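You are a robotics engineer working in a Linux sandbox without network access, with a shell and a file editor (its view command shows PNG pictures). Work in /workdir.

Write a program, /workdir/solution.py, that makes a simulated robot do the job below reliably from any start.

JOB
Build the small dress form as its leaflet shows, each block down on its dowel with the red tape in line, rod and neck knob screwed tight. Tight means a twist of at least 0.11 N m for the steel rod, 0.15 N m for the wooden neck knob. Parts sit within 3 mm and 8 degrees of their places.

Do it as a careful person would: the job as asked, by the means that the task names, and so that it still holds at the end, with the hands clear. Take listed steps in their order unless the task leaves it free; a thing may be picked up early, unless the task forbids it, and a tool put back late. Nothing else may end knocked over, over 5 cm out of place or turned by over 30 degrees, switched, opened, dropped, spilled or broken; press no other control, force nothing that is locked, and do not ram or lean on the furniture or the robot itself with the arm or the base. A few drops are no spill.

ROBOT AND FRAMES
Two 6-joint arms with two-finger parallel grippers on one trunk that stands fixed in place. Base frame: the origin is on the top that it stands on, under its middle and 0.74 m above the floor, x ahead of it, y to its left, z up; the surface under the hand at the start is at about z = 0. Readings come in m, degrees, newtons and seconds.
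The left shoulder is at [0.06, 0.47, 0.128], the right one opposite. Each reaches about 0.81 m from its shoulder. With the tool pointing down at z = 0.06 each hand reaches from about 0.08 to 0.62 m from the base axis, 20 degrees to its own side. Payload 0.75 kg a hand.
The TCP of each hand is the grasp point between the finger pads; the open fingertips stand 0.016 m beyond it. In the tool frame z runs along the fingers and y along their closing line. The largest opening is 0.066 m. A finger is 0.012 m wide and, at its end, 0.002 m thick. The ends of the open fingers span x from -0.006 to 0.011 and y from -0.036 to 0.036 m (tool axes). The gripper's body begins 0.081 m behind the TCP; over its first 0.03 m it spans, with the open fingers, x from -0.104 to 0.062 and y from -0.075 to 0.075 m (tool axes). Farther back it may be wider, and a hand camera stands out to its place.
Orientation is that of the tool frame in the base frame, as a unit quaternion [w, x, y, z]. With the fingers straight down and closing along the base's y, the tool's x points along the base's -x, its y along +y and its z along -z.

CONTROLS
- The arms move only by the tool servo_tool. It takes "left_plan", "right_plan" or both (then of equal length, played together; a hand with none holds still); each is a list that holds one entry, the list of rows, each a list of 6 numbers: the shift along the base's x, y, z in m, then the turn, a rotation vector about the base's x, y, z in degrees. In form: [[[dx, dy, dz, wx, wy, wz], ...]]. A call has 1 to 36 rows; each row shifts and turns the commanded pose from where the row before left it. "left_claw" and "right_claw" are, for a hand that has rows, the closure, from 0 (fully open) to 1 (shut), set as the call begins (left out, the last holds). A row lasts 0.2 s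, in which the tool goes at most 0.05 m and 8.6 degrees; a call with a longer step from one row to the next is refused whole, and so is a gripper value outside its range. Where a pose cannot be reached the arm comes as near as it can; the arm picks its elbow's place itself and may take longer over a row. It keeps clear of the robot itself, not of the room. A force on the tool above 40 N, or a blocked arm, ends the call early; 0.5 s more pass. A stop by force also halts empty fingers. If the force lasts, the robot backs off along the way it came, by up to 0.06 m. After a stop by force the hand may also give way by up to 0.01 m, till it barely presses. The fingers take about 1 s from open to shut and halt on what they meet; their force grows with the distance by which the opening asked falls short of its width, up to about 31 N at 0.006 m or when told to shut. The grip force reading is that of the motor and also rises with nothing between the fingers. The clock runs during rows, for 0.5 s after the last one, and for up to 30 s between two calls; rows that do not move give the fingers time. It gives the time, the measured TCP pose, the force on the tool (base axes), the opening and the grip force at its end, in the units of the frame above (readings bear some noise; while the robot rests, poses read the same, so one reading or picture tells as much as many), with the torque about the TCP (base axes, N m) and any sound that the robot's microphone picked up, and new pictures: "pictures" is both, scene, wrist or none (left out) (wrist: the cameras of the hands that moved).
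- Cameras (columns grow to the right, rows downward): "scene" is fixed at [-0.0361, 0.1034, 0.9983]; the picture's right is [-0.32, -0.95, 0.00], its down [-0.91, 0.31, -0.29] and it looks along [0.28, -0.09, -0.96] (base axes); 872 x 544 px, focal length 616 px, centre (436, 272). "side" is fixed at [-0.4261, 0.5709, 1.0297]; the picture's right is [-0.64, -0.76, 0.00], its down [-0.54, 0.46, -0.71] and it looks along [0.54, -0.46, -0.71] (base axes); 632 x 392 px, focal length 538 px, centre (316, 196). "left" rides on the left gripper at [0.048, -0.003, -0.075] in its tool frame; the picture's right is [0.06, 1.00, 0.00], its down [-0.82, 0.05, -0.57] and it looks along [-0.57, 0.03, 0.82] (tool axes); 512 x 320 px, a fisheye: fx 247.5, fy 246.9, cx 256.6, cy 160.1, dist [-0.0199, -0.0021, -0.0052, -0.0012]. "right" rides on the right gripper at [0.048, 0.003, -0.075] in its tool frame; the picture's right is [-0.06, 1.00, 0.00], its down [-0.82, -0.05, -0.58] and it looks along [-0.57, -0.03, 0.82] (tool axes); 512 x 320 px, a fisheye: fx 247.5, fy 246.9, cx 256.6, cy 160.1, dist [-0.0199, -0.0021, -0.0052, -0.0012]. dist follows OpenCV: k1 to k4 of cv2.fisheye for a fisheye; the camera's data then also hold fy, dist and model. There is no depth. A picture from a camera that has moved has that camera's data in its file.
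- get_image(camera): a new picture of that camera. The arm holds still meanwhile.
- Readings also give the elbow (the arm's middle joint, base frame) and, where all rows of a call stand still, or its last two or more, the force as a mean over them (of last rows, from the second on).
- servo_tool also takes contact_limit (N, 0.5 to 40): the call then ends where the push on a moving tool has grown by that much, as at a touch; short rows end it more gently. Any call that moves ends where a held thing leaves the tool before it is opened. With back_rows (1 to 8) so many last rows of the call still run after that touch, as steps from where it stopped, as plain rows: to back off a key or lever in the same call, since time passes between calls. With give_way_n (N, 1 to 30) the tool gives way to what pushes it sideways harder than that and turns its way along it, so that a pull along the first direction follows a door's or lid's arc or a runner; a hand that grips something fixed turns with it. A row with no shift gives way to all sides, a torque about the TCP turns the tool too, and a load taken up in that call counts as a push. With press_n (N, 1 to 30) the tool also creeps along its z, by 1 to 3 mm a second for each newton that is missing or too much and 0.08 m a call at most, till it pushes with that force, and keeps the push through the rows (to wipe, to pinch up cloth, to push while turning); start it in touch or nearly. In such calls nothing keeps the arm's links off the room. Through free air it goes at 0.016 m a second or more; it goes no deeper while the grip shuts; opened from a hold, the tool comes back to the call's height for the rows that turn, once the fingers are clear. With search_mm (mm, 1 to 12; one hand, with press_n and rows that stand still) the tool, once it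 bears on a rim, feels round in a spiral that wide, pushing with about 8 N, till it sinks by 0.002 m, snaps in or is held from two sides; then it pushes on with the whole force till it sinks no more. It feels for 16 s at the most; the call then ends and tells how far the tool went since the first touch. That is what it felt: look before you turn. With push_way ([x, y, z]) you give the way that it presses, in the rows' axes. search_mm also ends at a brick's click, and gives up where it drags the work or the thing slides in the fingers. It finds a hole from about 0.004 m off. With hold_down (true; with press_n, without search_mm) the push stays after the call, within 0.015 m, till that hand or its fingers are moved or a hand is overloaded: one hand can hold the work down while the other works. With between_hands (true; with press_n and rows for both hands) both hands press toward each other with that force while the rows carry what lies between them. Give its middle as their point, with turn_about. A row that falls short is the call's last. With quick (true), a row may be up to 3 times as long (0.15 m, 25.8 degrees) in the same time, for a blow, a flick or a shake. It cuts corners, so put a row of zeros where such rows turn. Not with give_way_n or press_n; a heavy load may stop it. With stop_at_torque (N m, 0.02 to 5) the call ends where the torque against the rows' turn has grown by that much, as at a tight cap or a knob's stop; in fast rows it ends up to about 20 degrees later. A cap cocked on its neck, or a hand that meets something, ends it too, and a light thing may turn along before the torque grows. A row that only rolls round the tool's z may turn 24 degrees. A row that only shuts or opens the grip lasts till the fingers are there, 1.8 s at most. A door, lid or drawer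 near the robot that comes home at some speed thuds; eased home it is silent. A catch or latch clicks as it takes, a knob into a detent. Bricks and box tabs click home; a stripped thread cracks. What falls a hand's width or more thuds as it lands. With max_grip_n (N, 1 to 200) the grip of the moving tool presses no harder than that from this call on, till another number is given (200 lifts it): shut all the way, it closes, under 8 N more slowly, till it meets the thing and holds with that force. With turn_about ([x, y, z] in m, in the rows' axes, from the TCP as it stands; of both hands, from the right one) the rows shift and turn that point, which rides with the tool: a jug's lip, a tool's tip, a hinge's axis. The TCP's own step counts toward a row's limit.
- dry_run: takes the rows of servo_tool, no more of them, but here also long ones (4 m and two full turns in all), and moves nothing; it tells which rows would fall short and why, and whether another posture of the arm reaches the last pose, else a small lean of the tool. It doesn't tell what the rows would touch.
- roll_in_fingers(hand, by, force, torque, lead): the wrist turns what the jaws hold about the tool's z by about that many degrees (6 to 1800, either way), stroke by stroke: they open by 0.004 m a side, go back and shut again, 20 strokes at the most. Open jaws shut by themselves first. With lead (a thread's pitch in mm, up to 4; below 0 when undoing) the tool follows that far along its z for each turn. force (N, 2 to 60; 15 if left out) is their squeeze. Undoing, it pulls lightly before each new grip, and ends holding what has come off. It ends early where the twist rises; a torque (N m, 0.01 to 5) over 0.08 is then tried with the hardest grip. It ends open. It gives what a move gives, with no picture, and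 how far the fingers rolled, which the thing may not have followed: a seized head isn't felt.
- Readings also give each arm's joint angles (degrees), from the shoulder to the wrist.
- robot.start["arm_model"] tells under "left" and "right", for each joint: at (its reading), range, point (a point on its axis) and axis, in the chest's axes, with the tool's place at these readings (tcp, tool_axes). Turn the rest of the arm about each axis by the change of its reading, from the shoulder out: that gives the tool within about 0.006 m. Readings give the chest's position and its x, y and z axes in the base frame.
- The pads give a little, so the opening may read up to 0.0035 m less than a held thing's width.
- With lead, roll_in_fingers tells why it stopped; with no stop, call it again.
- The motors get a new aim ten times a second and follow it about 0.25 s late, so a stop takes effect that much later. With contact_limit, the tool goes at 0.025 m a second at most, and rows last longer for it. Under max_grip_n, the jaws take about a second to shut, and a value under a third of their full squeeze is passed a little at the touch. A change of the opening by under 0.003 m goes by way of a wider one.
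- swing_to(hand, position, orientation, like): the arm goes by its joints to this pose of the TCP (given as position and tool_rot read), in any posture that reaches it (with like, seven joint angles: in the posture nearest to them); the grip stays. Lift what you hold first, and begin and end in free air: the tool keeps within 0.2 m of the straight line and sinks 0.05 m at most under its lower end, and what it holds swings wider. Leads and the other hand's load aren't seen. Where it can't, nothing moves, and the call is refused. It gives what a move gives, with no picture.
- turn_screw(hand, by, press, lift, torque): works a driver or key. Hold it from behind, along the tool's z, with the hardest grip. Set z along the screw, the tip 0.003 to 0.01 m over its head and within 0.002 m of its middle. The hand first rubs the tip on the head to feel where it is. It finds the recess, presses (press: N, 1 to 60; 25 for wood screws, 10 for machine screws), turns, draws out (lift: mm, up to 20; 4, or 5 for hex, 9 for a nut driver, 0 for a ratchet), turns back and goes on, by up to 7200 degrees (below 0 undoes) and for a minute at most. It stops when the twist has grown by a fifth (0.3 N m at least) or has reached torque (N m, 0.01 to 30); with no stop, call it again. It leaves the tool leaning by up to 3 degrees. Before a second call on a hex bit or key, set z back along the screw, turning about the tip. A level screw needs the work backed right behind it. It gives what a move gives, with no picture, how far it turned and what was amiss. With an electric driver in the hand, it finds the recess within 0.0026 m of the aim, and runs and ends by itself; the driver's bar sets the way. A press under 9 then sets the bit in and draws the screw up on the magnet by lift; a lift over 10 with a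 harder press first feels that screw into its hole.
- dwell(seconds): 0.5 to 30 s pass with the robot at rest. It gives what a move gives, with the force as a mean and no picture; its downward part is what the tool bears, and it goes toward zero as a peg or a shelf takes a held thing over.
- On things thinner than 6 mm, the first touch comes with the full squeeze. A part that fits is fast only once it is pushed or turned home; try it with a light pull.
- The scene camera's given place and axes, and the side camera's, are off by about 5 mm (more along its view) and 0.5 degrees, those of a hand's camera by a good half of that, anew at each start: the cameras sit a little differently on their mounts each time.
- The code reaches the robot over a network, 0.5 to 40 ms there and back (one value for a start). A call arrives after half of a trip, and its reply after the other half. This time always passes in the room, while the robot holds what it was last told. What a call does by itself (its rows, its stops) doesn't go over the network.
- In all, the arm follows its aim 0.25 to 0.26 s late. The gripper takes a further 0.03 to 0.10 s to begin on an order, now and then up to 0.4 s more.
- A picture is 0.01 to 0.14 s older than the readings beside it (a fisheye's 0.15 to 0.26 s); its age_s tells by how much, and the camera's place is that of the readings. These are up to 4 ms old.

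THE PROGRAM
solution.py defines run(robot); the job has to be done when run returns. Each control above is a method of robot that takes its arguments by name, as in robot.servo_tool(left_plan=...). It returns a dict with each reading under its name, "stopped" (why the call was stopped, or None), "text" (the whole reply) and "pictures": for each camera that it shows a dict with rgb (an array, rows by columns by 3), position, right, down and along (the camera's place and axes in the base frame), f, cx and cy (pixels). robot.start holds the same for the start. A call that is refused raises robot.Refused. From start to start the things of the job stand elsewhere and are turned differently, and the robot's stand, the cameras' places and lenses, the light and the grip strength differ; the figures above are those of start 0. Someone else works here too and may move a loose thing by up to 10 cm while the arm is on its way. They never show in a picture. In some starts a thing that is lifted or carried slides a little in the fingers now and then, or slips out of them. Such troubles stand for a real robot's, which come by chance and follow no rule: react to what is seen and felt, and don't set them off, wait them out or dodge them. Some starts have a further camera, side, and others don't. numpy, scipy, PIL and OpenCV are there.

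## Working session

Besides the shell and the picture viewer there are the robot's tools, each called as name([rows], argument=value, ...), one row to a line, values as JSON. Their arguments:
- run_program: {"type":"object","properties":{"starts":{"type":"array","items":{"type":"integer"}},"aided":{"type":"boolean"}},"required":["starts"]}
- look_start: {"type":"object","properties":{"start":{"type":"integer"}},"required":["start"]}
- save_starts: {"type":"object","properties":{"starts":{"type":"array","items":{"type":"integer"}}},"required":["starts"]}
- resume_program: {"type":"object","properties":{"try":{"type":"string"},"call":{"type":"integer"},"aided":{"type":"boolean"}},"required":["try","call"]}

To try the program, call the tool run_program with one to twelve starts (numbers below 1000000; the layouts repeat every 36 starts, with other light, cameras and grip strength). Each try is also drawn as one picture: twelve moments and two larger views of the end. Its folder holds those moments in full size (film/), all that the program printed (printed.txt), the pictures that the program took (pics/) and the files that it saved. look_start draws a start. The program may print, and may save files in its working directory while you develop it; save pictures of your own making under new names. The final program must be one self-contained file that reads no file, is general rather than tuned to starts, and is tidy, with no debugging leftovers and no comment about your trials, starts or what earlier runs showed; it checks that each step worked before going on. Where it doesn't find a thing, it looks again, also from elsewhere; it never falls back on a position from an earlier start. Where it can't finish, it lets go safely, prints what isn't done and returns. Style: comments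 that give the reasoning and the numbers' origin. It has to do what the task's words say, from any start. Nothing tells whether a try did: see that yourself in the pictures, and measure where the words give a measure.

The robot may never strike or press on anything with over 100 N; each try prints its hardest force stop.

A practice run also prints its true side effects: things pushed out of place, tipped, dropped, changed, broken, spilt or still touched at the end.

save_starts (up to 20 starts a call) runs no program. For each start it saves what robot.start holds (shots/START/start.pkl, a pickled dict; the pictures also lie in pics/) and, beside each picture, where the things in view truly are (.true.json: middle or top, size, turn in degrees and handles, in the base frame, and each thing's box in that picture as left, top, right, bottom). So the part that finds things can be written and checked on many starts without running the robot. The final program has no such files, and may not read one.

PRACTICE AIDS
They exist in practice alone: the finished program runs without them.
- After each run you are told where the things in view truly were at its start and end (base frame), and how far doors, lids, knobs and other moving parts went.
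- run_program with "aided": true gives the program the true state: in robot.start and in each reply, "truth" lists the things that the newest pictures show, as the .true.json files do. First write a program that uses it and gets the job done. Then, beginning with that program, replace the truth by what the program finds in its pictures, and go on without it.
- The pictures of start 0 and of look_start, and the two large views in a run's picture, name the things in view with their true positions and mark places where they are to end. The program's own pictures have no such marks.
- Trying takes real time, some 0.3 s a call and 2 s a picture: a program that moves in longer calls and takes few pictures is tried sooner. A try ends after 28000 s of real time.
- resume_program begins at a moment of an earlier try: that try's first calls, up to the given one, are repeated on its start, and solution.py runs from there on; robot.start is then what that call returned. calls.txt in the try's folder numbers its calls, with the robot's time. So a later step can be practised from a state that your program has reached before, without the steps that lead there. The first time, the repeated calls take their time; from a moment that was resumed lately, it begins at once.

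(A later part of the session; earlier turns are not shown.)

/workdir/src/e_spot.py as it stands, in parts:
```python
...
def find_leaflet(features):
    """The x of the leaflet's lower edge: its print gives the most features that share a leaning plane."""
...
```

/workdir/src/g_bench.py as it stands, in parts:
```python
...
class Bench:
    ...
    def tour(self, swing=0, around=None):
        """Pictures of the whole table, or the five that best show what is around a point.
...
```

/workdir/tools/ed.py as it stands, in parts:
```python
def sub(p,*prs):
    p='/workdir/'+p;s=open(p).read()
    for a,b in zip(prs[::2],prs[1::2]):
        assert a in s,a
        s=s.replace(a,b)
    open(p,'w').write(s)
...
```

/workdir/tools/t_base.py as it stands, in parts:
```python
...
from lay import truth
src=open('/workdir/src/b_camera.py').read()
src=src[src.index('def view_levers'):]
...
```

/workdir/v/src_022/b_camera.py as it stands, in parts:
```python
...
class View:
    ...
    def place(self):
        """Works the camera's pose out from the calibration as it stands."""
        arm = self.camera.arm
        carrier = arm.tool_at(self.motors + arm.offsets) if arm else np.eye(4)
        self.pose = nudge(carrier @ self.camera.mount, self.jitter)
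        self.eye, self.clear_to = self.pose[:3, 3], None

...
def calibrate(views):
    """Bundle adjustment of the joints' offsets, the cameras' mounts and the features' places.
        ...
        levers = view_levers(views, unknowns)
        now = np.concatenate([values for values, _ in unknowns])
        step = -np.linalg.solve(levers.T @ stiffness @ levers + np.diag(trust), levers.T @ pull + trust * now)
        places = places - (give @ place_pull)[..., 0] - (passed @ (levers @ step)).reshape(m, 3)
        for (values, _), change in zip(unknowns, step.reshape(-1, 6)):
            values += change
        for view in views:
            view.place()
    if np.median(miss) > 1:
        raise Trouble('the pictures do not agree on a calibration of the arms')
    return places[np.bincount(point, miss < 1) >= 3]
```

```bash
cd /workdir && cat src/g_bench.py
```

```text
# --------------------------------------------------------------------------------- the bench

# Joint angles of the right arm; the left one mirrors them. All keep the hand over the standing rod
# (0.286 m) and under the shelf, also on the way from one to the next, so they are safe before
# anything has been found. They swing every joint widely, for the calibration, and show each spot
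# of the table five times or more.
PARKED = np.array([0, -32, 112, 0, 42, 0])
TOUR = np.array([
    (-25, -15, 94, 60, 96, 159), (-43, -30, 102, 64, 114, -12), (10, -32, 106, 58, 111, 15),
    (71, -40, 101, 1, 113, 17), (60, 5, 80, -65, 101, 70), (103, -27, 114, -50, 57, 63),
    (73, 28, 43, -68, 105, -45), (75, 14, 64, -61, 101, -158), (75, -40, 96, -35, 93, -77),
    (67, -40, 114, -37, 44, -82), (59, 10, 60, 32, 93, 60), (45, 22, 42, 32, 98, -5)])


def level(pose):
    return shift(*pose[:3, 3]) @ turn(Z, yaw_of(pose))


class Bench:
    """What the robot knows of its workplace, and its ways of looking, moving and carrying in it."""

    def __init__(self, robot):
        self.robot = robot
        left, right = self.arms = Arm(robot, 'left'), Arm(robot, 'right')
        left.other, right.other = right, left
        self.scene = Camera('scene', robot.start['pictures']['scene'])
        self.parts = leaflet_parts()
        self.mounted = {self.parts[0]: 0}  # the parts of the form so far and their heights in it
        self.boards, self.fixtures, self.area = [], [], None
        self.dice, self.setbacks = np.random.default_rng(0), 0

    def varied(self, costs):
        """After a setback, chance has a say in each choice, so that the same mistake is not repeated."""
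        return costs + self.dice.uniform(0, 0.4 * self.setbacks, np.shape(costs))

    # Looking

    def look(self, *cameras):
        """The pause is for the pictures' age, up to 0.26 s."""
        self.arms[0].call('dwell', seconds=0.5)
        balls = np.vstack([arm.balls(laden=False) for arm in self.arms])
        return [View(camera, self.robot.get_image(camera=camera.name)['pictures'][camera.name]['rgb'], balls)
                for camera in cameras]

    def tour(self, swing=0, around=None):
        """Pictures of the whole table, or the five that best show what is around a point.

        With a swing (degrees at the waist) they are taken from other places than before."""
        stations = [(arm, angles) for arm in self.arms
                    for angles in (TOUR + (swing, 0, 0, 0, 0, 0)) * JOINT_SIGNS[arm.hand]]
        if around is not None:
            spots = np.array([carry(inverse(arm.tool_at(angles) @ arm.camera.mount), around[None])[0]
                              for arm, angles in stations])
            stations = [stations[k] for k in np.sort(np.argsort(length(spots) - unit(spots)[:, Z])[:5])]
        views = []
        for arm, angles in stations:
            self.park(arm.other)
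            if not self.fixtures or self.room(arm, angles) > 0.02:
                self.go(arm, angles)
                views += self.look(arm.camera)
        for arm in self.arms:
            self.park(arm)
        return views + self.look(self.scene)

    def get_bearings(self):
        """Lifts the fingers straight up, since the rod may stand anywhere, and looks all round."""
        for arm in sorted(self.arms, key=lambda arm: -abs(arm.tool[Y, 3])):
            waist = arm.angles[0]
            arm.travel([arm.angles_for(shift(*arm.tool[:2, 3], 0.355) @ pointing(waist, 40) @ turn(Z, waist))])
            self.park(arm)
        views = self.tour()
        leaflet = find_leaflet(calibrate(views))
        # The trunk and the arms' bases; then the leaflet, the wall it leans on and the shelf above.
        fixtures = [Solid(shift(x, y), (2 * radius, 2 * radius, 2 * height), radius)
                    for (x, y, _), sizes in [((0, 0, 0), ((0.055, 0.12), (0.035, 1)))]
                    + [(arm.shoulder, ((0.11, 0.02), (0.07, 0.05), (0.048, 0.17))) for arm in self.arms]
                    for radius, height in sizes]
        fixtures += [Solid(shift(leaflet) @ turn(Y, LEAFLET_LEAN) @ shift(0.1), (0.2, 2, 0.612)),
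                     Solid(shift(leaflet + 0.4), (0.4, 2, 2)), Solid(shift(leaflet + 0.11, 0, 0.68), (0.4, 2, 0.2))]
        self.area = (TABLE_GRID[..., X] < leaflet) & (beside(TABLE_GRID, fixtures) > 0.005)
        plane = top_view(views, BOARD_HEIGHT)
        self.boards = find_boards(plane, self.area)
        # The robot itself refuses to go within these balls round its arms' bases (as dry_run shows).
        keep_out = [Ball((*arm.shoulder[:2], 0.05), 0.128) for arm in self.arms]
        self.fixtures = fixtures + keep_out + find_clothes(plane, self.boards)
        self.survey(views, self.area)

    def survey(self, views, area):
        """Checks that the loose parts in view are still where they were, and finds the others."""
        def check_all():
            for part in self.known(*self.mounted):
                chosen = best_views(views, part.middle, 9)
                if len(chosen) > 3:
                    self.refit(part, chosen)

        check_all()
        find_parts(self.parts, views, area, self.boards)
        check_all()

    def find(self, part):
        """Looks for a lost part where it was last, since it is seldom over 10 cm away, then all over."""
        if part.pose is None and part.last_place is not None:
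            nearby = length((TABLE_GRID - part.last_place)[..., :2]) < 0.17
            self.survey(self.tour(around=part.last_place * (1, 1, 0)), self.area & nearby)
        for swing in (0, -5):
            if part.pose is None:
                self.survey(self.tour(swing), self.area)
        if part.pose is None:
            raise Hopeless(f'the {part.name} is nowhere to be seen')

    def known(self, *left_out):
        return [part for part in self.parts if part.pose is not None and part not in left_out]

    def refit(self, part, views, doubt=(0.003, 0.003, 0.002)):
        """Refines a resting part's pose; where the pictures do not show it there, it counts as lost."""
        shape, others = part.shape, self.known(part)
        spin = 4 * shape.is_block
        # On a board's edge one side of it would be up by the board's height; with less it stands flat.
        flat = np.radians(lean_of(part.pose)) * 2 * shape.radius < 0.65 * BOARD_HEIGHT
        for lean in (0, 8) if flat else (8,):
            pose, score = fit(shape, part.pose if lean else level(part.pose), views, (*doubt, lean, lean, lean or spin), others)
            print('      refit', part.name, round(score, 2), between(part.pose, pose) * MM)  #DEV
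            if score > POOR_FIT:
                part.pose = pose
                return
        part.lose()

    def review(self, part, views, **options):
        self.refit(part, views, **options)
        if part.pose is None:
            raise Trouble(f'the {part.name} is not where it was expected')

    def watch(self, arm, point, earlier):
        """A picture of the point from low down, near, and from another side than the earlier views."""
        heading, tilt, distance = (grid.ravel() for grid in np.meshgrid(
            np.arange(0, 360, 12), (0, 15, 30, 42), (0.17, 0.21, 0.26, 0.33)))
        mount = arm.camera.mount
        tools = shift(*point) @ pointing(heading, tilt) @ shift(*-(mount[:3, 3] + distance[:, None] * mount[:3, Z]).T)
        able = joint_room(arm.angles_for(tools)) > 3
        angles, sights = arm.angles_for(tools[able]), (tools[able] @ mount)[:, :3, 3] - point
        beams = np.pad(point + np.linspace(0.06 * unit(sights), sights, 8, axis=1), ((0, 0), (0, 0), (0, 1)))
        clear = np.minimum(gap(beams, self.solids()), gap_between(beams, arm.other.balls()))
        merit = 60 * clear.clip(None, 0.02) - 4 * distance[able] + tilt[able] / 100 + self.dice.uniform(0, 0.1, len(clear))
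        if earlier:
            merit += 0.8 * np.min([np.abs(np.cross(unit(sights), unit(view.eye - point))[:, Z]) for view in earlier], 0)
        merit[self.room(arm, angles) < 0.022] = -np.inf
        if merit.max(initial=-np.inf) == -np.inf:
            raise Trouble(f'the {arm.hand} hand has no room to look from')
        self.go(arm, angles[merit.argmax()])
        return self.look(arm.camera)

    def inspect(self, arm, point):
        """Two close pictures from different sides."""
        self.park(arm.other)
        views = self.watch(arm, point, [])
        return views + self.watch(arm, point, views)

    def held(self):
        return [arm.held.at(arm.tool @ arm.hold) for arm in self.arms if arm.held]

    def measure_hold(self, arm, view):
        """Finds from the hand's own view how the part sits in the fingers, if that shows it. Where it
        has slid, it has mostly swung between the pads."""
        part, expected = arm.held, arm.tool @ arm.hold
        fits = [fit(part.shape, pose, [view], [0.003] * 3 + [4] * 3, self.known(part))
                for pose in arm.tool @ turn(Y, [0, -10, 10, -22, 22, -38, 38]) @ arm.hold]
        pose, score = max(fits, key=lambda found: found[1] - 0.003 * length(between(expected, found[0])[3:]))
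        print('      own', part.name, round(score, 2), between(expected, pose) * MM)  #DEV
        if score > FAIR_FIT:
            arm.hold = inverse(arm.tool) @ pose

    # Moving

    def solids(self, *left_out):
        return [TABLE] + self.boards + self.obstacles(*left_out)

    def obstacles(self, *left_out):
        return self.fixtures + [solid for part in self.known(*left_out) for solid in part.solids()]

    def room(self, arm, angles):
        balls = arm.balls(angles)
        return np.minimum(gap(balls, self.solids()), gap_between(balls, arm.other.balls()) - 0.01)

    def go(self, arm, angles):
        """To these joint angles; where the straight way is not free, by preference over the top."""
        if not self.fixtures:
            return arm.travel([angles])
        ends = arm.tool_at(np.array([arm.angles, angles]))
        lifts = np.maximum(ends[:, Z, 3].min() + np.arange(0.03, 0.36, 0.04)[:, None] - ends[:, Z, 3], 0.02)
        inward = shift(*-0.07 * unit(ends[:, :2, 3] - arm.shoulder[:2]).T)  # where the arm reaches higher
        raised, drawn_in = arm.angles_for(shift(z=lifts) @ np.array([ends, inward @ ends])[:, None])
        raised = np.where(joint_room(raised)[..., None] > 0, raised, drawn_in)
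        detours = [pair[joint_room(pair) > 0] for pair in raised]
        arm.travel(find_route(arm.angles, angles, detours, lambda path: self.room(arm, path), self.dice))

    def park(self, arm):
        if np.abs(arm.angles - PARKED).max() > 10:
            self.go(arm, PARKED)

    def move(self, arm, tool):
        angles = arm.angles_for(tool)
        if joint_room(angles) < -3:
            raise Trouble(f'the {arm.hand} arm cannot reach there')
        self.park(arm.other)
        self.go(arm, angles)

    # Carrying

    def places(self, part):
        """Up to 20 roomy spots, well spread, where the part would stand flat on the table or a board."""
        spots = TABLE_GRID[::6, ::6][self.area[::6, ::6]]
        spots = spots[(spots[:, X] > 0.08) & (np.abs(spots[:, Y]) < 0.36)]
        rim = (part.shape.radius + 0.015) * turn(Z, np.arange(0, 360, 20))[:, :3, X]
        on_board = (beside(spots[:, None] + rim, self.boards) < 0).mean(1)
        spots[:, Z] = BOARD_HEIGHT * on_board
        spare = beside(spots + (0, 0, 0.005), self.obstacles(part)) - part.shape.radius
        chosen = []
        for k in np.argsort(-spare.clip(None, 0.07) + self.dice.uniform(0, 0.02, len(spots))):
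            if on_board[k] in (0, 1) and spare[k] > 0.015 and all(length(spots[k] - c) > 0.065 for c in chosen):
                chosen.append(spots[k])
        return shift(*np.reshape(chosen[:20], (-1, 3)).T)

    def pick(self, arm, part, grasp, width=None, opening=None):
        """Looks at the part once more from just before it, in case it was moved, and grips it."""
        tool = part.pose @ grasp
        arm.grip(opening or opening_for(part))
        self.move(arm, arm.backed_off(tool, back_off_for(tool)))
        self.review(part, self.look(arm.camera, self.scene))
        if length(between(tool, part.pose @ grasp) / ([0.01] * 3 + [15] * 3)) > 1:
            raise Trouble(f'the {part.name} is not quite where it was expected')
        tool = part.pose @ grasp
        before = arm.backed_off(tool, 0.6 * back_off_for(tool))
        arm.line(before)
        arm.line(tool, start=before)
        arm.settle(tool, within=0.001)
        arm.grip(0)
        arm.held, arm.hold, arm.width, part.pose = part, inverse(arm.tool) @ part.pose, width or part.width, None
        print('    gripped', part.name, arm.opening, part.width, between(arm.tool, tool) * MM)  #DEV
        self.check_grip(arm)

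    def check_grip(self, arm):
        """The opening reads up to 3.5 mm low, and the pads may bear on a wider place than planned."""
        if not -0.005 < arm.opening - arm.width < 0.011:
            raise Trouble(f'the fingers are {arm.opening * 1000:.0f} mm apart instead of {arm.width * 1000:.0f} mm')

    def fits_through(self, arm, poses):
        """Whether the arm, with the hold that it has, can take the part through these poses."""
        angles = arm.angles_for(poses @ inverse(arm.hold))
        return joint_room(angles).min() > -3 and gap(arm.balls(angles, laden=False), self.solids(arm.held)).min() > -0.001

    def steer(self, arm, pose, pace=0.012, start=None):
        """Takes the held part straight to the pose, touching or not; returns how far above it ends."""
        arm.line(pose @ inverse(arm.hold), pace, False, None if start is None else start @ inverse(arm.hold))
        self.check_grip(arm)
        print('      steer', between(pose, arm.tool @ arm.hold) * MM, arm.force)  #DEV
        return (arm.tool @ arm.hold)[Z, 3] - pose[Z, 3]

    def let_go(self, arm):
        """Opens the fingers and draws them back, as far as the arm can."""
        part = arm.held
        arm.relax()
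        part.pose, arm.held = arm.tool @ arm.hold, None
        arm.grip(opening_for(part))
        arm.line(arm.backed_off(arm.tool, back_off_for(arm.tool)))

    def put_down(self, arm, pose):
        part, planned = arm.held, arm.hold
        self.move(arm, shift(z=LIFT) @ pose @ inverse(arm.hold))
        self.check_grip(arm)
        self.measure_hold(arm, *self.look(arm.camera))
        if not self.fits_through(arm, pose[None]):
            arm.hold = planned
        arm.settle(shift(z=0.01) @ pose @ inverse(arm.hold), within=0.002)
        self.steer(arm, shift(z=-0.003) @ pose, pace=0.005)
        self.let_go(arm)
        part.pose = shift(*part.pose[:2, 3] - pose[:2, 3]) @ pose
        self.refit(part, self.look(arm.camera, self.scene), doubt=(0.005, 0.005, 0.002))

    def put_aside(self, arm):
        """Puts the held part in a roomy place, as nearly upright as the hand can: if it still leans by
        less than some 40 degrees, it tips onto its underside by itself."""
        part, places = arm.held, self.places(arm.held)
        fingers = inverse(arm.hold)[:3, Z]
        for lean in range(0, 181, 10):
            leaning = nudge(np.eye(4), np.r_[0, 0, 0, lean * unit(np.cross(fingers, (0, 0, -1)))])
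            leaning[:3, 3] = -leaning[:3, Z] * part.grip
            leaning[Z, 3] -= carry(leaning, part.shape.edges[:, 0])[:, Z].min()
            poses = (places[:, None] @ turn(Z, np.arange(0, 360, 20)) @ leaning).reshape(-1, 4, 4)
            strains = self.varied(strain(arm, in_and_up(poses @ inverse(arm.hold)), opening_for(part), self.solids()))
            if np.isfinite(strains).any():
                print('    aside', part.name, lean, poses[strains.argmin()][:3, 3] * 1e3)  #DEV
                return self.put_down(arm, poses[strains.argmin()])
        raise Trouble(f'there is no place to put the {part.name}')

    def afloat(self, part):
        """The part's pose, raised if an error of the calibration has it sunk in the table or a board."""
        lowest = beside(carry(part.pose, part.shape.edges[:, 0]), [TABLE] + self.boards).min()
        return shift(z=np.clip(SINK - lowest, 0, 0.006)) @ part.pose

    def dislodge(self, part):
        """Moves a part that none of the regular grasps suits: by any grasp, or else by a push."""
        holds, widths = makeshift_grasps(part, self.dice)
        opening = min(widths.max() + 0.014, FULL_OPENING)
        paths = in_and_up(self.afloat(part) @ holds)
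        # The more the fingers point to the part's underside, the better the hand can stand it up.
        strains = np.array([strain(arm, paths, opening, self.solids(part)) for arm in self.arms]) + holds[:, Z, Z]
        if np.isinf(strains.min()):
            return self.shove(part)
        arm, best = np.unravel_index(strains.argmin(), strains.shape)
        print('  dislodge', part.name, arm, strains.min().round(2), widths[best], lean_of(part.pose).round())  #DEV
        self.pick(self.arms[arm], part, holds[best], widths[best], opening)
        self.lift(self.arms[arm])
        self.put_aside(self.arms[arm])

    def shove(self, part, count=5000):
        """Pushes the part some 45 mm toward more room, with the shut fingertips low on its side."""
        skin = carry(self.afloat(part), part.shape.edges[:, 0])
        spot = np.r_[part.middle[:2], skin[:, Z].min() + 0.009]
        way, heading, roll = self.dice.uniform(0, 360, (3, count))
        ways = turn(Z, way)[:, :3, X]
        starts = spot + ways * (((skin - spot) @ ways.T).min(0)[:, None] - 0.015)
        tools = pointing(heading, self.dice.uniform(0, 60, count)) @ turn(Z, roll) @ shift(z=-FINGERTIP)
        paths = np.stack([shift(*(starts + along * ways + (0, 0, up)).T) @ tools
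                          for along, up in ((0, 0.05), (0, 0), (0.03, 0), (0.06, 0), (0.045, 0.05))], 1)
        strains = np.array([strain(arm, paths, 0, self.solids(part)) + strain(arm, paths[:, :2], 0, part.solids())
                            for arm in self.arms])
        strains -= 100 * beside(spot + 0.045 * ways, self.obstacles(part))
        if np.isinf(strains.min()):
            raise Trouble(f'no hand can get at the {part.name} where it is')
        arm, best = np.unravel_index(strains.argmin(), strains.shape)
        arm, path = self.arms[arm], paths[best]
        print('  shove', part.name, arm.hand, spot * 1e3, way[best].round(), lean_of(path[0]).round())  #DEV
        arm.grip(0)
        self.move(arm, path[0])
        for start, tool in zip(path, path[1:]):
            arm.line(tool, pace=0.005, learn=False, start=start)
        arm.grip(FULL_OPENING)
        part.lose()

    def lift(self, arm):
        arm.line(shift(z=LIFT) @ arm.tool)
        self.check_grip(arm)

    def fetch(self, part, path, screwed=False):
        """Gets the part into a hand that can take it along the path, if need be by putting it down
        and gripping it anew. Returns the arm and the path, turned as suits that arm if it is round."""
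        for _ in range(7):
            self.find(part)
            solids = self.solids(part)
            here = self.varied(handling_strain(self.arms, part, self.afloat(part)[None], solids)[0])
            last = self.varied(fitting_strain(self.arms, part, path, solids, screwed))
            plan = plan_transfer(self.arms, part, here, last, self.places(part), solids)
            if plan is None:
                self.dislodge(part)
                continue
            arm, grasp, part.pose, stop, guise = plan
            print('  fetch', part.name, arm.hand, tilt_of(grasp).round(), part.pose[:3, 3] * 1e3, lean_of(part.pose).round(), None if stop is None else (stop[:3, 3] * 1e3, lean_of(stop).round()))  #DEV
            self.pick(arm, part, grasp)
            self.lift(arm)
            if stop is None:
                return arm, guises(part.shape, path)[:, guise]
            self.put_down(arm, stop)
        raise Trouble(f'the {part.name} could not be brought into a grasp that suits')
```

```bash
cd /workdir && head -c 29000 src/h_build.py
```

```text
# ----------------------------------------------------------------------------------- the job

STROKE = 160  # the wrist's roll to either side
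# Both threads are M8 (1.25 mm a turn) and 7.5 mm long: six turns, the last 60 degrees of them snug.
PITCH, FREE_RUN, FULL_RUN = 0.00125, 2100, 2160
# The task's twists (N m), and on top of them three times the error of a mean of a few readings.
ROD_TWIST, KNOB_TWIST, TWIST_MARGIN = 0.11, 0.15, 0.07
SEATED = 0.004  # about halfway between a block on its seat and one on top of the dowel
ATTEMPTS = 7
SOCKET = Part('rod', 13, [(0, 12.8), (24, 12.8)], 'brass')


class Form:
    """The mounted parts as one shape in the foot's axes, as far as they are within reach of a height."""

    is_block = True

    def __init__(self, mounted, z, reach):
        self.mounted, self.height = mounted, 2 * z  # half the height is what a fit takes for the middle
        edges = np.concatenate([part.shape.edges + np.outer((1, 0, 0, 0), (0, 0, height))
                                for part, height in mounted.items()])
        drawn = np.concatenate([part.shape.drawn for part in mounted])
        seams = [height for part, height in mounted.items() if part.shape.is_block][1:]  # they hardly show
        keep = (np.abs(edges[:, 0, Z] - z) < reach) & (np.abs(edges[:, 0, Z, None] - seams) > 1e-4).all(1)
        self.edges, self.drawn = edges[keep], drawn[keep]

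    def contains(self, points):
        return np.any([part.shape.contains(points - (0, 0, height)) for part, height in self.mounted.items()], 0)


class Build(Bench):
    """The leaflet's steps. Each can be begun again from wherever a failed attempt has left things."""

    def __init__(self, robot):
        super().__init__(robot)
        self.foot, self.rod, *self.stack, self.knob = self.parts
        # The rod's socket sits on the foot's hub, 22 mm up, and is 24 mm high; the rest is stacked.
        heights = np.cumsum([0, 0.022, 0.024] + [part.shape.height for part in self.stack])
        self.seat_heights = dict(zip(self.parts, heights))
        self.rod_top = heights[1] + self.rod.shape.height
        self.yaw = 0  # the way the blocks face
        self.turned = 0  # how far the screw in work has been turned since it took the thread

    # The form

    def seat(self, part):
        return shift(*self.foot.pose[:3, 3]) @ shift(z=self.seat_heights[part]) @ turn(Z, self.yaw)

    def stand_form(self):
        base = self.seat(self.foot)
        for part, height in self.mounted.items():
            part.pose = base @ shift(z=height)

    def mount(self, part, above=0):
        self.mounted[part] = self.seat_heights[part] + above
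        self.stand_form()

    def way_down(self, part, hover):
        """From so far over the stud or the rod's tip down to the part's seat."""
        top = self.foot.shape.height if part is self.rod else self.rod_top
        return shift(z=np.linspace(top + hover - self.seat_heights[part], 0, 7)) @ self.seat(part)

    def on_axis(self, pose):
        return length(pose[:2, 3] - self.foot.pose[:2, 3]) < 0.008 and lean_of(pose) < 25

    def nearest_arm(self, part):
        return min(self.arms, key=lambda arm: length(part.middle - arm.shoulder))

    def locate(self, views, doubt, z, reach=1):
        return fit(Form(self.mounted, z, reach), self.seat(self.foot), views, doubt, self.known() + self.held())

    def track(self, views, z=0):
        """Follows the form, which shifts a little on the table as it is worked on."""
        pose, score = self.locate(views, (0.003, 0.003, 0.001, 0, 0, 5), z)
        print('      track', round(score, 2), between(self.seat(self.foot), pose) * MM)  #DEV
        if score < POOR_FIT:
            self.snap(self.foot, self.foot.pose, views)  #DEV
            self.foot.lose()
            raise Trouble('the form is not where it was')
        self.foot.pose, self.yaw = pose, yaw_of(pose)
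        self.stand_form()

    def registered(self, views, z):
        """Those of the views that show the form at that height, each shifted so that it is right there.

        What error is left in the calibration then drops out of a held part's offset from the form."""
        usable = []
        for view in views:
            pose, score = self.locate([view], [0.002] * 3 + [0] * 3, z, reach=0.1)
            print('      register', view.camera.name, round(score, 2), between(self.foot.pose, pose)[:3] * 1e3)  #DEV
            if score > FAIR_FIT:
                view.jitter[:3] -= pose[:3, 3] - self.foot.pose[:3, 3]
                view.place()
                usable.append(view)
        return usable

    def sight(self, arm):
        """Measures the held part against the form, with the other hand looking on from two sides or more.

        Returns the views, and those of them that are registered."""
        part, spot = arm.held, (arm.tool @ arm.hold)[:3, 3]
        views = self.look(arm.camera, self.scene)
        self.measure_hold(arm, views[0])
        exact = self.registered(views, spot[Z])
        for count in range(5):
            if count < 2 or len(exact) < 3:
                with contextlib.suppress(Trouble):
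                    views += self.watch(arm.other, spot, views[2:])
                    exact += self.registered(views[-1:], spot[Z])
        self.check_grip(arm)
        if len(exact) < 2:
            raise Trouble('the form is not where it was')
        pose, count = agreed_pose(part.shape, arm.tool @ arm.hold, views, exact, self.known(part))
        print('      hold', part.name, count, between(arm.tool @ arm.hold, pose) * MM, self.versus(part, pose))  #DEV
        self.snap(part, pose, views)  #DEV
        if count < 2:
            raise Trouble(f'the {part.name} does not sit in the fingers as it should')
        arm.hold = inverse(arm.tool) @ pose
        return views, exact

    def check_way_round(self, arm, views):
        """Close views from the side tell a block's front from its back and its top from its underside
        more surely than those from above did."""
        part = arm.held
        middle = shift(z=part.shape.height / 2)
        twins = middle @ np.array([np.eye(4), turn(Z, 180), turn(X, 180), turn(Y, 180)]) @ inverse(middle)
        which = likeliest(part.shape, arm.tool @ arm.hold @ twins, [[view] for view in views], self.known(), 0.02)[0]
        if which:
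            arm.hold = arm.hold @ twins[which]
            raise Trouble(f'the {part.name} is the wrong way round in the fingers')

    def align(self, arm, hover):
        """Brings the held part so near to the pose that the rest of the way needs no new look."""
        for _ in range(4):
            arm.settle(hover @ inverse(arm.hold), within=0.0015)
            views, _ = self.sight(arm)
            if arm.held.shape.is_block:
                self.check_way_round(arm, views)
            miss = between(arm.tool @ arm.hold, hover)
            if length(miss[:3]) < 0.005 and length(miss[3:5]) < 5:
                return
            self.park(arm.other)
        raise Trouble(f'the {arm.held.name} does not come into line with the form')

    def easiest(self, part, path, screwed, solids=None):
        """The arm and grasp for a part that is at the start of its path, and the path as suits them."""
        strains = self.varied(fitting_strain(self.arms, part, path, solids or self.solids(part), screwed))
        if np.isinf(strains.min()):
            raise Trouble(f'no hand can get at the {part.name}')
        arm, grasp, guise = np.unravel_index(strains.argmin(), strains.shape)
        return self.arms[arm], grasps(part)[grasp], guises(part.shape, path)[:, guise]

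    def take(self, part, path, screwed=False):
        """Fetches the part, or grips it where it is if a failed attempt has left it on the form."""
        if not self.on_axis(part.pose):
            return self.fetch(part, path, screwed)
        here = level(part.pose) if part.shape.is_block else shift(*part.pose[:3, 3]) @ turn(Z, self.yaw)
        askew = abs(wrapped(yaw_of(here) - self.yaw)) > 40
        onward = [here] if askew else path if screwed else path[-1:]
        arm, grasp, path = self.easiest(part, np.concatenate([[here], onward]), screwed)
        part.pose = path[0]
        self.pick(arm, part, grasp)
        if askew:
            raise Trouble(f'the {part.name} faces the wrong way and has to come off again')
        return arm, path[1:]

    # The foot

    def place_foot(self, foot):
        """The knob has to be turned from straight above, which the arms can only do near their own
        side. The foot is too heavy to lift, so where it stands too far out it is slid by its stud."""
        for _ in range(4):
            here = foot.pose[:3, 3]
            sites = here + np.array([(0, 0, 0)] + list(itertools.product(*[np.arange(-0.2, 0.201, 0.008)] * 2, [0])))
            ways = np.linspace(here, sites, 12, axis=1)
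            spare = beside(ways + (0, 0, 0.004), self.boards + self.obstacles(foot)) - foot.shape.radius
            free = (spare.min(1) > min(spare[0, 0] - 0.002, 0.005)) & (length(sites) > min(length(here) - 1e-4, 0.16))
            reach = np.array([length((sites - arm.shoulder)[:, :2]) for arm in self.arms])
            rod_side = np.argmin([length(self.rod.pose[:3, 3] - arm.shoulder) for arm in self.arms])
            # The wrist gets 0.455 m out over the knob, and 0.49 m over the rod.
            cost = (length(sites - here) + 6 * (reach.min(0) - 0.42).clip(0) + 2 * (reach[rod_side] - 0.465).clip(0, 0.04)
                    + 2 * (0.015 - spare[:, -1]).clip(0) + 2 * (0.19 - length(sites)).clip(0))
            best = np.where(free, cost, np.inf).argmin()
            print('  foot', here * 1e3, sites[best] * 1e3, reach[:, best] * 1e3, cost[[0, best]] * 1e3, spare[best].min().round(3))  #DEV
            if reach[:, 0].min() < 0.449 and cost[0] < cost[best] + 0.06:
                return self.review(foot, self.inspect(self.arms[reach[:, 0].argmin()], foot.middle))
            if reach[:, best].min() > 0.449:
                raise Trouble('there is no room to slide the foot into reach')
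            arm, grasp, (foot.pose, *_) = self.easiest(foot, shift(*ways[best].T), screwed=True)
            self.pick(arm, foot, grasp)
            self.steer(arm, shift(*(sites[best] - here)) @ arm.tool @ arm.hold, pace=0.006)
            self.let_go(arm)
            self.review(foot, self.look(arm.camera, self.scene), doubt=(0.004, 0.004, 0.001))
        raise Trouble('the foot does not slide into reach')

    # The rod and the knob

    def start_screw(self, part):
        """Sets the part on its thread and gives it the first turn.

        It drops 4 mm into the thread's lead-in only if it is within a millimetre, which is about as
        well as it can be aimed; else it stays on the rim and is lifted and aimed again."""
        arm, path = self.take(part, self.way_down(part, 0.008), screwed=True)
        hover = path[0]
        if not self.on_axis(arm.tool @ arm.hold):
            self.move(arm, hover @ inverse(arm.hold))
        for attempt in range(9):
            self.align(arm, hover)
            rim = shift(*self.dice.normal(0, 0.0006 * (attempt > 1), 2), -0.008) @ hover
            arm.settle(shift(z=0.0025) @ rim @ inverse(arm.hold), within=0.0005)
            sunk = 0.0055 - self.steer(arm, shift(z=-0.0055) @ rim, pace=0.003, start=shift(z=0.0025) @ rim)
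            self.tell(arm, f'down sunk {sunk * 1e3:.1f}')  #DEV
            if (sunk > 0.0018 or attempt % 3 == 2) and self.takes_thread(arm, rim):
                arm.relax()
                arm.held = None
                arm.grip(opening_for(part))
                return
        raise Trouble(f'the {part.name} does not take the thread')

    def takes_thread(self, arm, rim):
        """Turns the held part under a light push, then tries it with a light pull."""
        part, start = arm.held, arm.angles[5]
        self.park(arm.other)
        self.steer(arm, shift(z=-0.008) @ rim, pace=0.003)
        self.turned = STROKE - start
        self.mount(part, (FULL_RUN - self.turned) / 360 * PITCH)  # from now on it must not be carried off
        arm.roll(STROKE, pace=12)
        self.tell(arm, 'rolled')  #DEV
        low = arm.tool @ arm.hold
        if self.steer(arm, shift(z=0.008) @ low, pace=0.004) < -0.0045:
            self.steer(arm, low, pace=0.004)
            return True
        del self.mounted[part]
        part.pose = None
        arm.roll(start)
        return False

    @contextlib.contextmanager
    def gripping(self, arm, part):
        """Holds a mounted part for one turn of the hand."""
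        try:
            arm.width = part.width
            arm.grip(0)
            self.check_grip(arm)
            yield
            self.check_grip(arm)
        finally:
            arm.relax()
            arm.grip(opening_for(part))

    def stroke(self, part, by, **options):
        """Turns a screw from above by that many degrees; returns whether its twist stopped the hand."""
        arm, grasp, (pose,) = self.easiest(part, self.seat(part)[None], screwed=True)
        if length(between(arm.tool, pose @ grasp)[:3]) > 0.02:
            arm.grip(FULL_OPENING)
            self.move(arm, pose @ grasp)
        # A grip off the axis would rock the form. Two looks half a turn apart find the axis best.
        views = []
        for angle in (180 - STROKE, -STROKE):
            arm.roll(angle)
            views += self.look(arm.camera)
        self.track(views, arm.tool[Z, 3])
        arm.settle(self.seat(part) @ turn(Z, yaw_of(arm.tool) + 180 - self.yaw) @ grasp, within=0.0008)
        with self.gripping(arm, part):
            start = arm.angles[5]
            self.turned += by
            stopped = arm.roll(start + by, **options)
            self.turned -= start + by - arm.angles[5]
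            self.tell(arm, f'stroke {self.turned:.0f} {stopped}', part)  #DEV
        self.mount(part, max(FULL_RUN - self.turned, 0) / 360 * PITCH)
        return stopped

    def screw_on(self, part):
        """Runs the part down till it is nearly snug. The turns are counted, because fingers that turn
        on against the stop roll off the part and drag the form with them."""
        if part not in self.mounted:
            self.start_screw(part)
        for _ in range(12):
            if self.turned < FREE_RUN - 10:
                self.stroke(part, min(FREE_RUN - self.turned, 2 * STROKE), stop_at_torque=0.06)

    def swing(self, arm, tools, enough=np.inf):
        """Swings the hand round the form, till the mean of three readings of the twist is enough.

        Returns that mean for each step from the third on."""
        twists = []
        for start, tool in zip(tools, tools[1:]):
            if len(twists) < 3 or np.mean(twists[-3:]) < enough:
                arm.line(tool, learn=False, start=start)
                twists.append(arm.twist(self.foot.middle))
        self.tell(arm, f'swing {np.round(twists, 2).tolist()}', list(self.mounted)[-1])  #DEV
        return np.convolve(twists, np.ones(3) / 3, 'valid')

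    def tighten(self, part, handle, asked):
        """From above the pads slip at about the twists asked for, so a screw is tightened from the side,
        by its widest place. A swing with open fingers tells how much of the reading is friction."""
        arm, grasp, path = self.easiest(handle, self.seat(part) @ turn(Z, -np.linspace(0, 40, 9)), False,
                                        self.solids(part) + part.solids()[1:])
        around = shift(*-self.foot.middle) @ path @ grasp
        arm.grip(opening_for(handle))
        self.move(arm, arm.backed_off(path[0] @ grasp, BACK_OFF))
        self.track(self.look(arm.camera, self.scene), self.seat_heights[part])
        tools = shift(*self.foot.middle) @ around
        arm.settle(tools[0])
        friction = self.swing(arm, tools).mean()
        # Weak fingers slip before the whole margin is reached; many readings make up for that.
        for margin in np.linspace(TWIST_MARGIN, 0, 10):
            arm.travel(arm.angles_for(tools[::-1]))
            arm.settle(tools[0])
            with self.gripping(arm, handle):
                twist = self.swing(arm, tools, friction + asked + margin)[-1] - friction
            if twist >= asked + margin:
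                print(f'The {part.name} is tightened with {twist:.2f} N m.')
                arm.line(arm.backed_off(arm.tool, BACK_OFF))
                return self.track(self.inspect(arm, self.seat(part)[:3, 3]), self.seat_heights[part])
        raise Trouble(f'the {part.name} does not come tight')

    def fit_rod(self, rod):
        if rod not in self.mounted and not self.on_axis(rod.pose):
            self.place_foot(self.foot)
        self.screw_on(rod)
        self.tighten(rod, SOCKET, ROD_TWIST)

    def fit_knob(self, knob):
        self.screw_on(knob)
        self.tighten(knob, knob, KNOB_TWIST)

    # The riser, the blocks and the neck piece

    def facing(self):
        """The first block may face any way; takes the way that saves the most changes of grasp."""
        turns, total = np.arange(0, 360, 10), 0
        blocks = [part for part in self.known() if part.shape.is_block]
        for k, block in enumerate(blocks):
            solids = self.solids(*blocks[:k + 1])
            here = handling_strain(self.arms, block, block.pose[None], solids)[0]
            last = np.array([fitting_strain(self.arms, block, path, solids, False)
                             for path in self.way_down(block, 0.012) @ turn(Z, turns)[:, None]])
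            total += np.minimum((here + 2 * last).min((1, 2, 3)), 1 + 2 * last.min((1, 2, 3)))
        return self.yaw + turns[total.argmin()]

    def enter(self, arm, path):
        """Gets the held part over the rod's thin tip and past its shoulder, 20 mm lower."""
        hover = path[0]
        stops = shift(z=[0, -0.022, -0.042]) @ hover
        self.move(arm, hover @ inverse(arm.hold))
        for _ in range(4):
            self.align(arm, hover)
            if not self.fits_through(arm, shift(z=np.linspace(0, hover[Z, 3] - path[-1, Z, 3], 25)) @ path[-1]):
                raise Trouble(f'the {arm.held.name} has slid too far in the fingers')
            self.park(arm.other)
            arm.settle(hover @ inverse(arm.hold))
            if all(self.steer(arm, b, pace=0.004, start=a) < 0.006 for a, b in zip(stops, stops[1:])):
                return
        raise Trouble(f'the {arm.held.name} does not go onto the rod')

    def note_yaw(self, views, z):
        """The blocks turn freely on the riser, so the next one may take them along."""
        pose, score = self.locate(views, (0.001, 0.001, 0.001, 0, 0, 4), z)
        print('      yaw', round(score, 2), round(wrapped(yaw_of(pose) - self.yaw), 1), self.true_yaws(yaw_of(pose)))  #DEV
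        if score > POOR_FIT and any(part.shape.is_block for part in self.mounted):
            self.yaw = yaw_of(pose)
            self.stand_form()

    def press_home(self, arm, seat, twists):
        """A block that misses the dowel stays 7 mm high on it. It is then lifted and tried with a
        twist, as turning it there would drag the blocks below along."""
        is_block = arm.held.shape.is_block
        for twist in twists if is_block else [0]:
            self.steer(arm, shift(z=0.016 if is_block else 0.006) @ seat @ turn(Z, twist))
            if self.steer(arm, shift(z=-0.004) @ seat @ turn(Z, twist), pace=0.004) < 0.004 + SEATED:
                return

    def thread(self, part):
        """Slides the part down the rod, and lets go once it is seen on its seat."""
        if part is self.stack[1]:
            self.yaw = yaw_of(part.pose) if self.on_axis(part.pose) else self.facing()
        arm, path = self.take(part, self.way_down(part, 0.012))
        if not self.on_axis(arm.tool @ arm.hold):
            self.enter(arm, path)
        for twists in ([0], [0, 3, -3], [0, -4, 4, -8, 8], [2, -2, 6, -6, 11, -11]):
            seat = self.seat(part) if part.shape.is_block else path[-1]
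            self.press_home(arm, seat, twists)
            _, exact = self.sight(arm)
            above = (arm.tool @ arm.hold)[Z, 3] - seat[Z, 3]
            self.tell(arm, f'above {above * 1e3:.1f} seat {self.seat_heights[part]:.3f}')  #DEV
            if above < SEATED:
                self.park(arm.other)
                self.let_go(arm)
                self.mount(part)
            self.note_yaw(exact, seat[Z, 3])
            if part in self.mounted:
                return
        raise Trouble(f'the {part.name} stays {above * 1000:.0f} mm above its seat')

    # Setbacks

    def empty_hands(self):
        """Takes a held part off the form, straight up, and stands it on the table before letting go."""
        for arm in self.arms:
            part = arm.held
            with contextlib.suppress(Trouble, self.robot.Refused):
                if part and part not in self.mounted and arm.opening > 0.003:
                    pose = arm.tool @ arm.hold
                    way_up = self.way_down(part, 0.012)[0, :3, 3] - pose[:3, 3]
                    if length(way_up[:2]) < 0.03 and way_up[Z] > 0.003:
                        self.park(arm.other)
                        self.steer(arm, shift(*way_up) @ pose)
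                    self.put_aside(arm)
            if arm.held:
                with contextlib.suppress(Trouble):
                    self.let_go(arm)
                arm.held, part.pose, part.last_place = None, None, arm.tool[:3, 3]

    def recover(self, part):
        """Frees the hands, finds the form again and looks whether the part in work is on it."""
        self.empty_hands()
        for arm in self.arms:
            self.park(arm)
        if self.foot.pose is not None:
            self.refit(self.foot, self.look(self.scene), doubt=(0.004, 0.004, 0))
        self.find(self.foot)
        self.stand_form()
        if part.pose is not None and not self.on_axis(part.pose):
            return
        seat = shift(z=0.004) @ self.seat(part)
        views = self.inspect(self.nearest_arm(self.foot), seat[:3, 3] + (0, 0, 0.012))
        yaws = turn(Z, np.arange(0, 360, 20 if part.shape.is_block else 360))
        score, _, pose = max(contest([(part, guess) for guess in seat @ yaws], views, self.known(part), 0.004),
                             key=lambda result: result[0])
        print('      on form', part.name, round(score, 2), between(seat, pose) * MM)  #DEV
        self.snap(part, pose, views)  #DEV
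        if score > FAIR_FIT and self.on_axis(pose):
            part.pose = pose
        elif part.pose is not None:
            self.mounted.pop(part, None)
            part.lose()

    def persist(self, part):
        """Mounts a part; after trouble, begins anew from what is then seen."""
        step = {self.rod: self.fit_rod, self.knob: self.fit_knob}.get(part, self.thread)
        for self.setbacks in range(ATTEMPTS):
            try:
                if self.setbacks:
                    self.recover(part)
                self.find(self.foot)
                self.find(part)
                return step(part)
            except (Trouble, self.robot.Refused) as trouble:
                print(f'{part.name}, attempt {self.setbacks + 1}: {trouble}')
        raise Hopeless(f'{ATTEMPTS} attempts at the {part.name} failed')

    def withdraw(self):
        self.empty_hands()
        for arm in self.arms:
            with contextlib.suppress(Trouble, self.robot.Refused):
                self.park(arm)


def run(robot):
    build = Build(robot)
    to_do = build.parts[1:]
    try:
        build.get_bearings()
        save(build, 'bearings')  #DEV
        while to_do:
            build.persist(to_do[0])
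            save(build, to_do[0].name)  #DEV
            to_do.pop(0)
        print('The dress form is built.')
    except (Trouble, Hopeless, robot.Refused) as reason:
        print(f"Not done: {', '.join(part.name for part in to_do)} ({reason}).")
    finally:
        build.withdraw()
```

```bash
cd /workdir && tail -c +29001 src/h_build.py
```

```text
(no output)
```

```bash
cd /workdir && python3 - <<'E'
import sys; sys.path.insert(0,'tools')
from ed import *
sub('src/b_camera.py',"""    if np.median(miss) > 1:
        raise""","""    if np.median(miss) > 1:
        for values, _ in unknowns:
            values[:] = 0
        for view in views:
            view.place()
        raise""")
sub('src/g_bench.py',"""        leaflet = find_leaflet(calibrate(views))
""","""        try:
            leaflet = find_leaflet(calibrate(views))
        except Trouble:
            views += self.tour(swing=-5)
            leaflet = find_leaflet(calibrate(views))
""")
E
cat > tools/build.py <<'E'
import glob,re,sys
parts=[]
for f in sorted(glob.glob('/workdir/src/*.py')):
    parts.append(''.join(l for l in open(f) if not l.rstrip().endswith('#DEV')).strip('\n'))
s='\n\n\n'.join(parts)+'\n'
compile(s,'solution','exec')
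open(sys.argv[1] if len(sys.argv)>1 else '/workdir/solution.py','w').write(s)
print(len(s.split('\n')),'lines; longest',max(map(len,s.split('\n'))))
E
python3 tools/build.py v/built.py; python3 -m pyflakes v/built.py 2>&1 | head; cp -r src v/src_023; df -h /workdir | tail -1; free -m; (time timeout 200 python3 tools/t_plan.py 0) 2>&1 | tail -8
```

```text
2103 lines; longest 128
python3.13: No module named pyflakes
/dev/vda        252G  4.4G   77G   6% /
               total        used        free      shared  buff/cache   available
Mem:            3984         330        3503          13         387        3654
Swap:              0           0           0
0  RR R LR LL L L L R R 25s 3695

real	0m25.777s
user	0m24.854s
sys	0m0.631s
```

```bash
cd /workdir && grep '^==' runs/022_start37/out.txt runs/022_start45/out.txt
```

```text
runs/022_start37/out.txt:== bearings call 80 sim 143 real 226 cpu 21 rss 236
runs/022_start37/out.txt:== place_foot foot call 102 sim 198 real 285 cpu 21 rss 236
runs/022_start37/out.txt:== fit_rod rod call 283 sim 440 real 697 cpu 28 rss 236
runs/022_start37/out.txt:== thread riser call 323 sim 515 real 840 cpu 31 rss 236
runs/022_start37/out.txt:== thread hip block call 366 sim 597 real 989 cpu 36 rss 236
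runs/022_start37/out.txt:== thread high hip block call 435 sim 710 real 1188 cpu 44 rss 236
runs/022_start37/out.txt:== thread waist block call 501 sim 827 real 1429 cpu 55 rss 236
runs/022_start37/out.txt:== thread bust block call 543 sim 907 real 1578 cpu 63 rss 236
runs/022_start37/out.txt:== thread shoulder block call 584 sim 973 real 1708 cpu 67 rss 236
runs/022_start37/out.txt:== thread neck piece call 646 sim 1092 real 1921 cpu 83 rss 236
runs/022_start37/out.txt:== fit_knob neck knob call 847 sim 1358 real 2537 cpu 96 rss 236
runs/022_start45/out.txt:== bearings call 80 sim 143 real 245 cpu 21 rss 249
runs/022_start45/out.txt:== place_foot foot call 86 sim 177 real 277 cpu 21 rss 249
runs/022_start45/out.txt:== fit_rod rod call 262 sim 423 real 691 cpu 34 rss 249
runs/022_start45/out.txt:== thread riser call 304 sim 505 real 837 cpu 36 rss 249
runs/022_start45/out.txt:== thread hip block call 406 sim 711 real 1211 cpu 60 rss 249
runs/022_start45/out.txt:== thread high hip block call 471 sim 850 real 1452 cpu 78 rss 249
runs/022_start45/out.txt:== thread waist block call 536 sim 970 real 1653 cpu 87 rss 249
runs/022_start45/out.txt:== thread bust block call 584 sim 1053 real 1815 cpu 95 rss 249
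runs/022_start45/out.txt:== thread shoulder block call 626 sim 1140 real 1962 cpu 105 rss 249
runs/022_start45/out.txt:== thread neck piece call 691 sim 1259 real 2167 cpu 115 rss 249
runs/022_start45/out.txt:== fit_knob neck knob call 879 sim 1513 real 2752 cpu 127 rss 249
```

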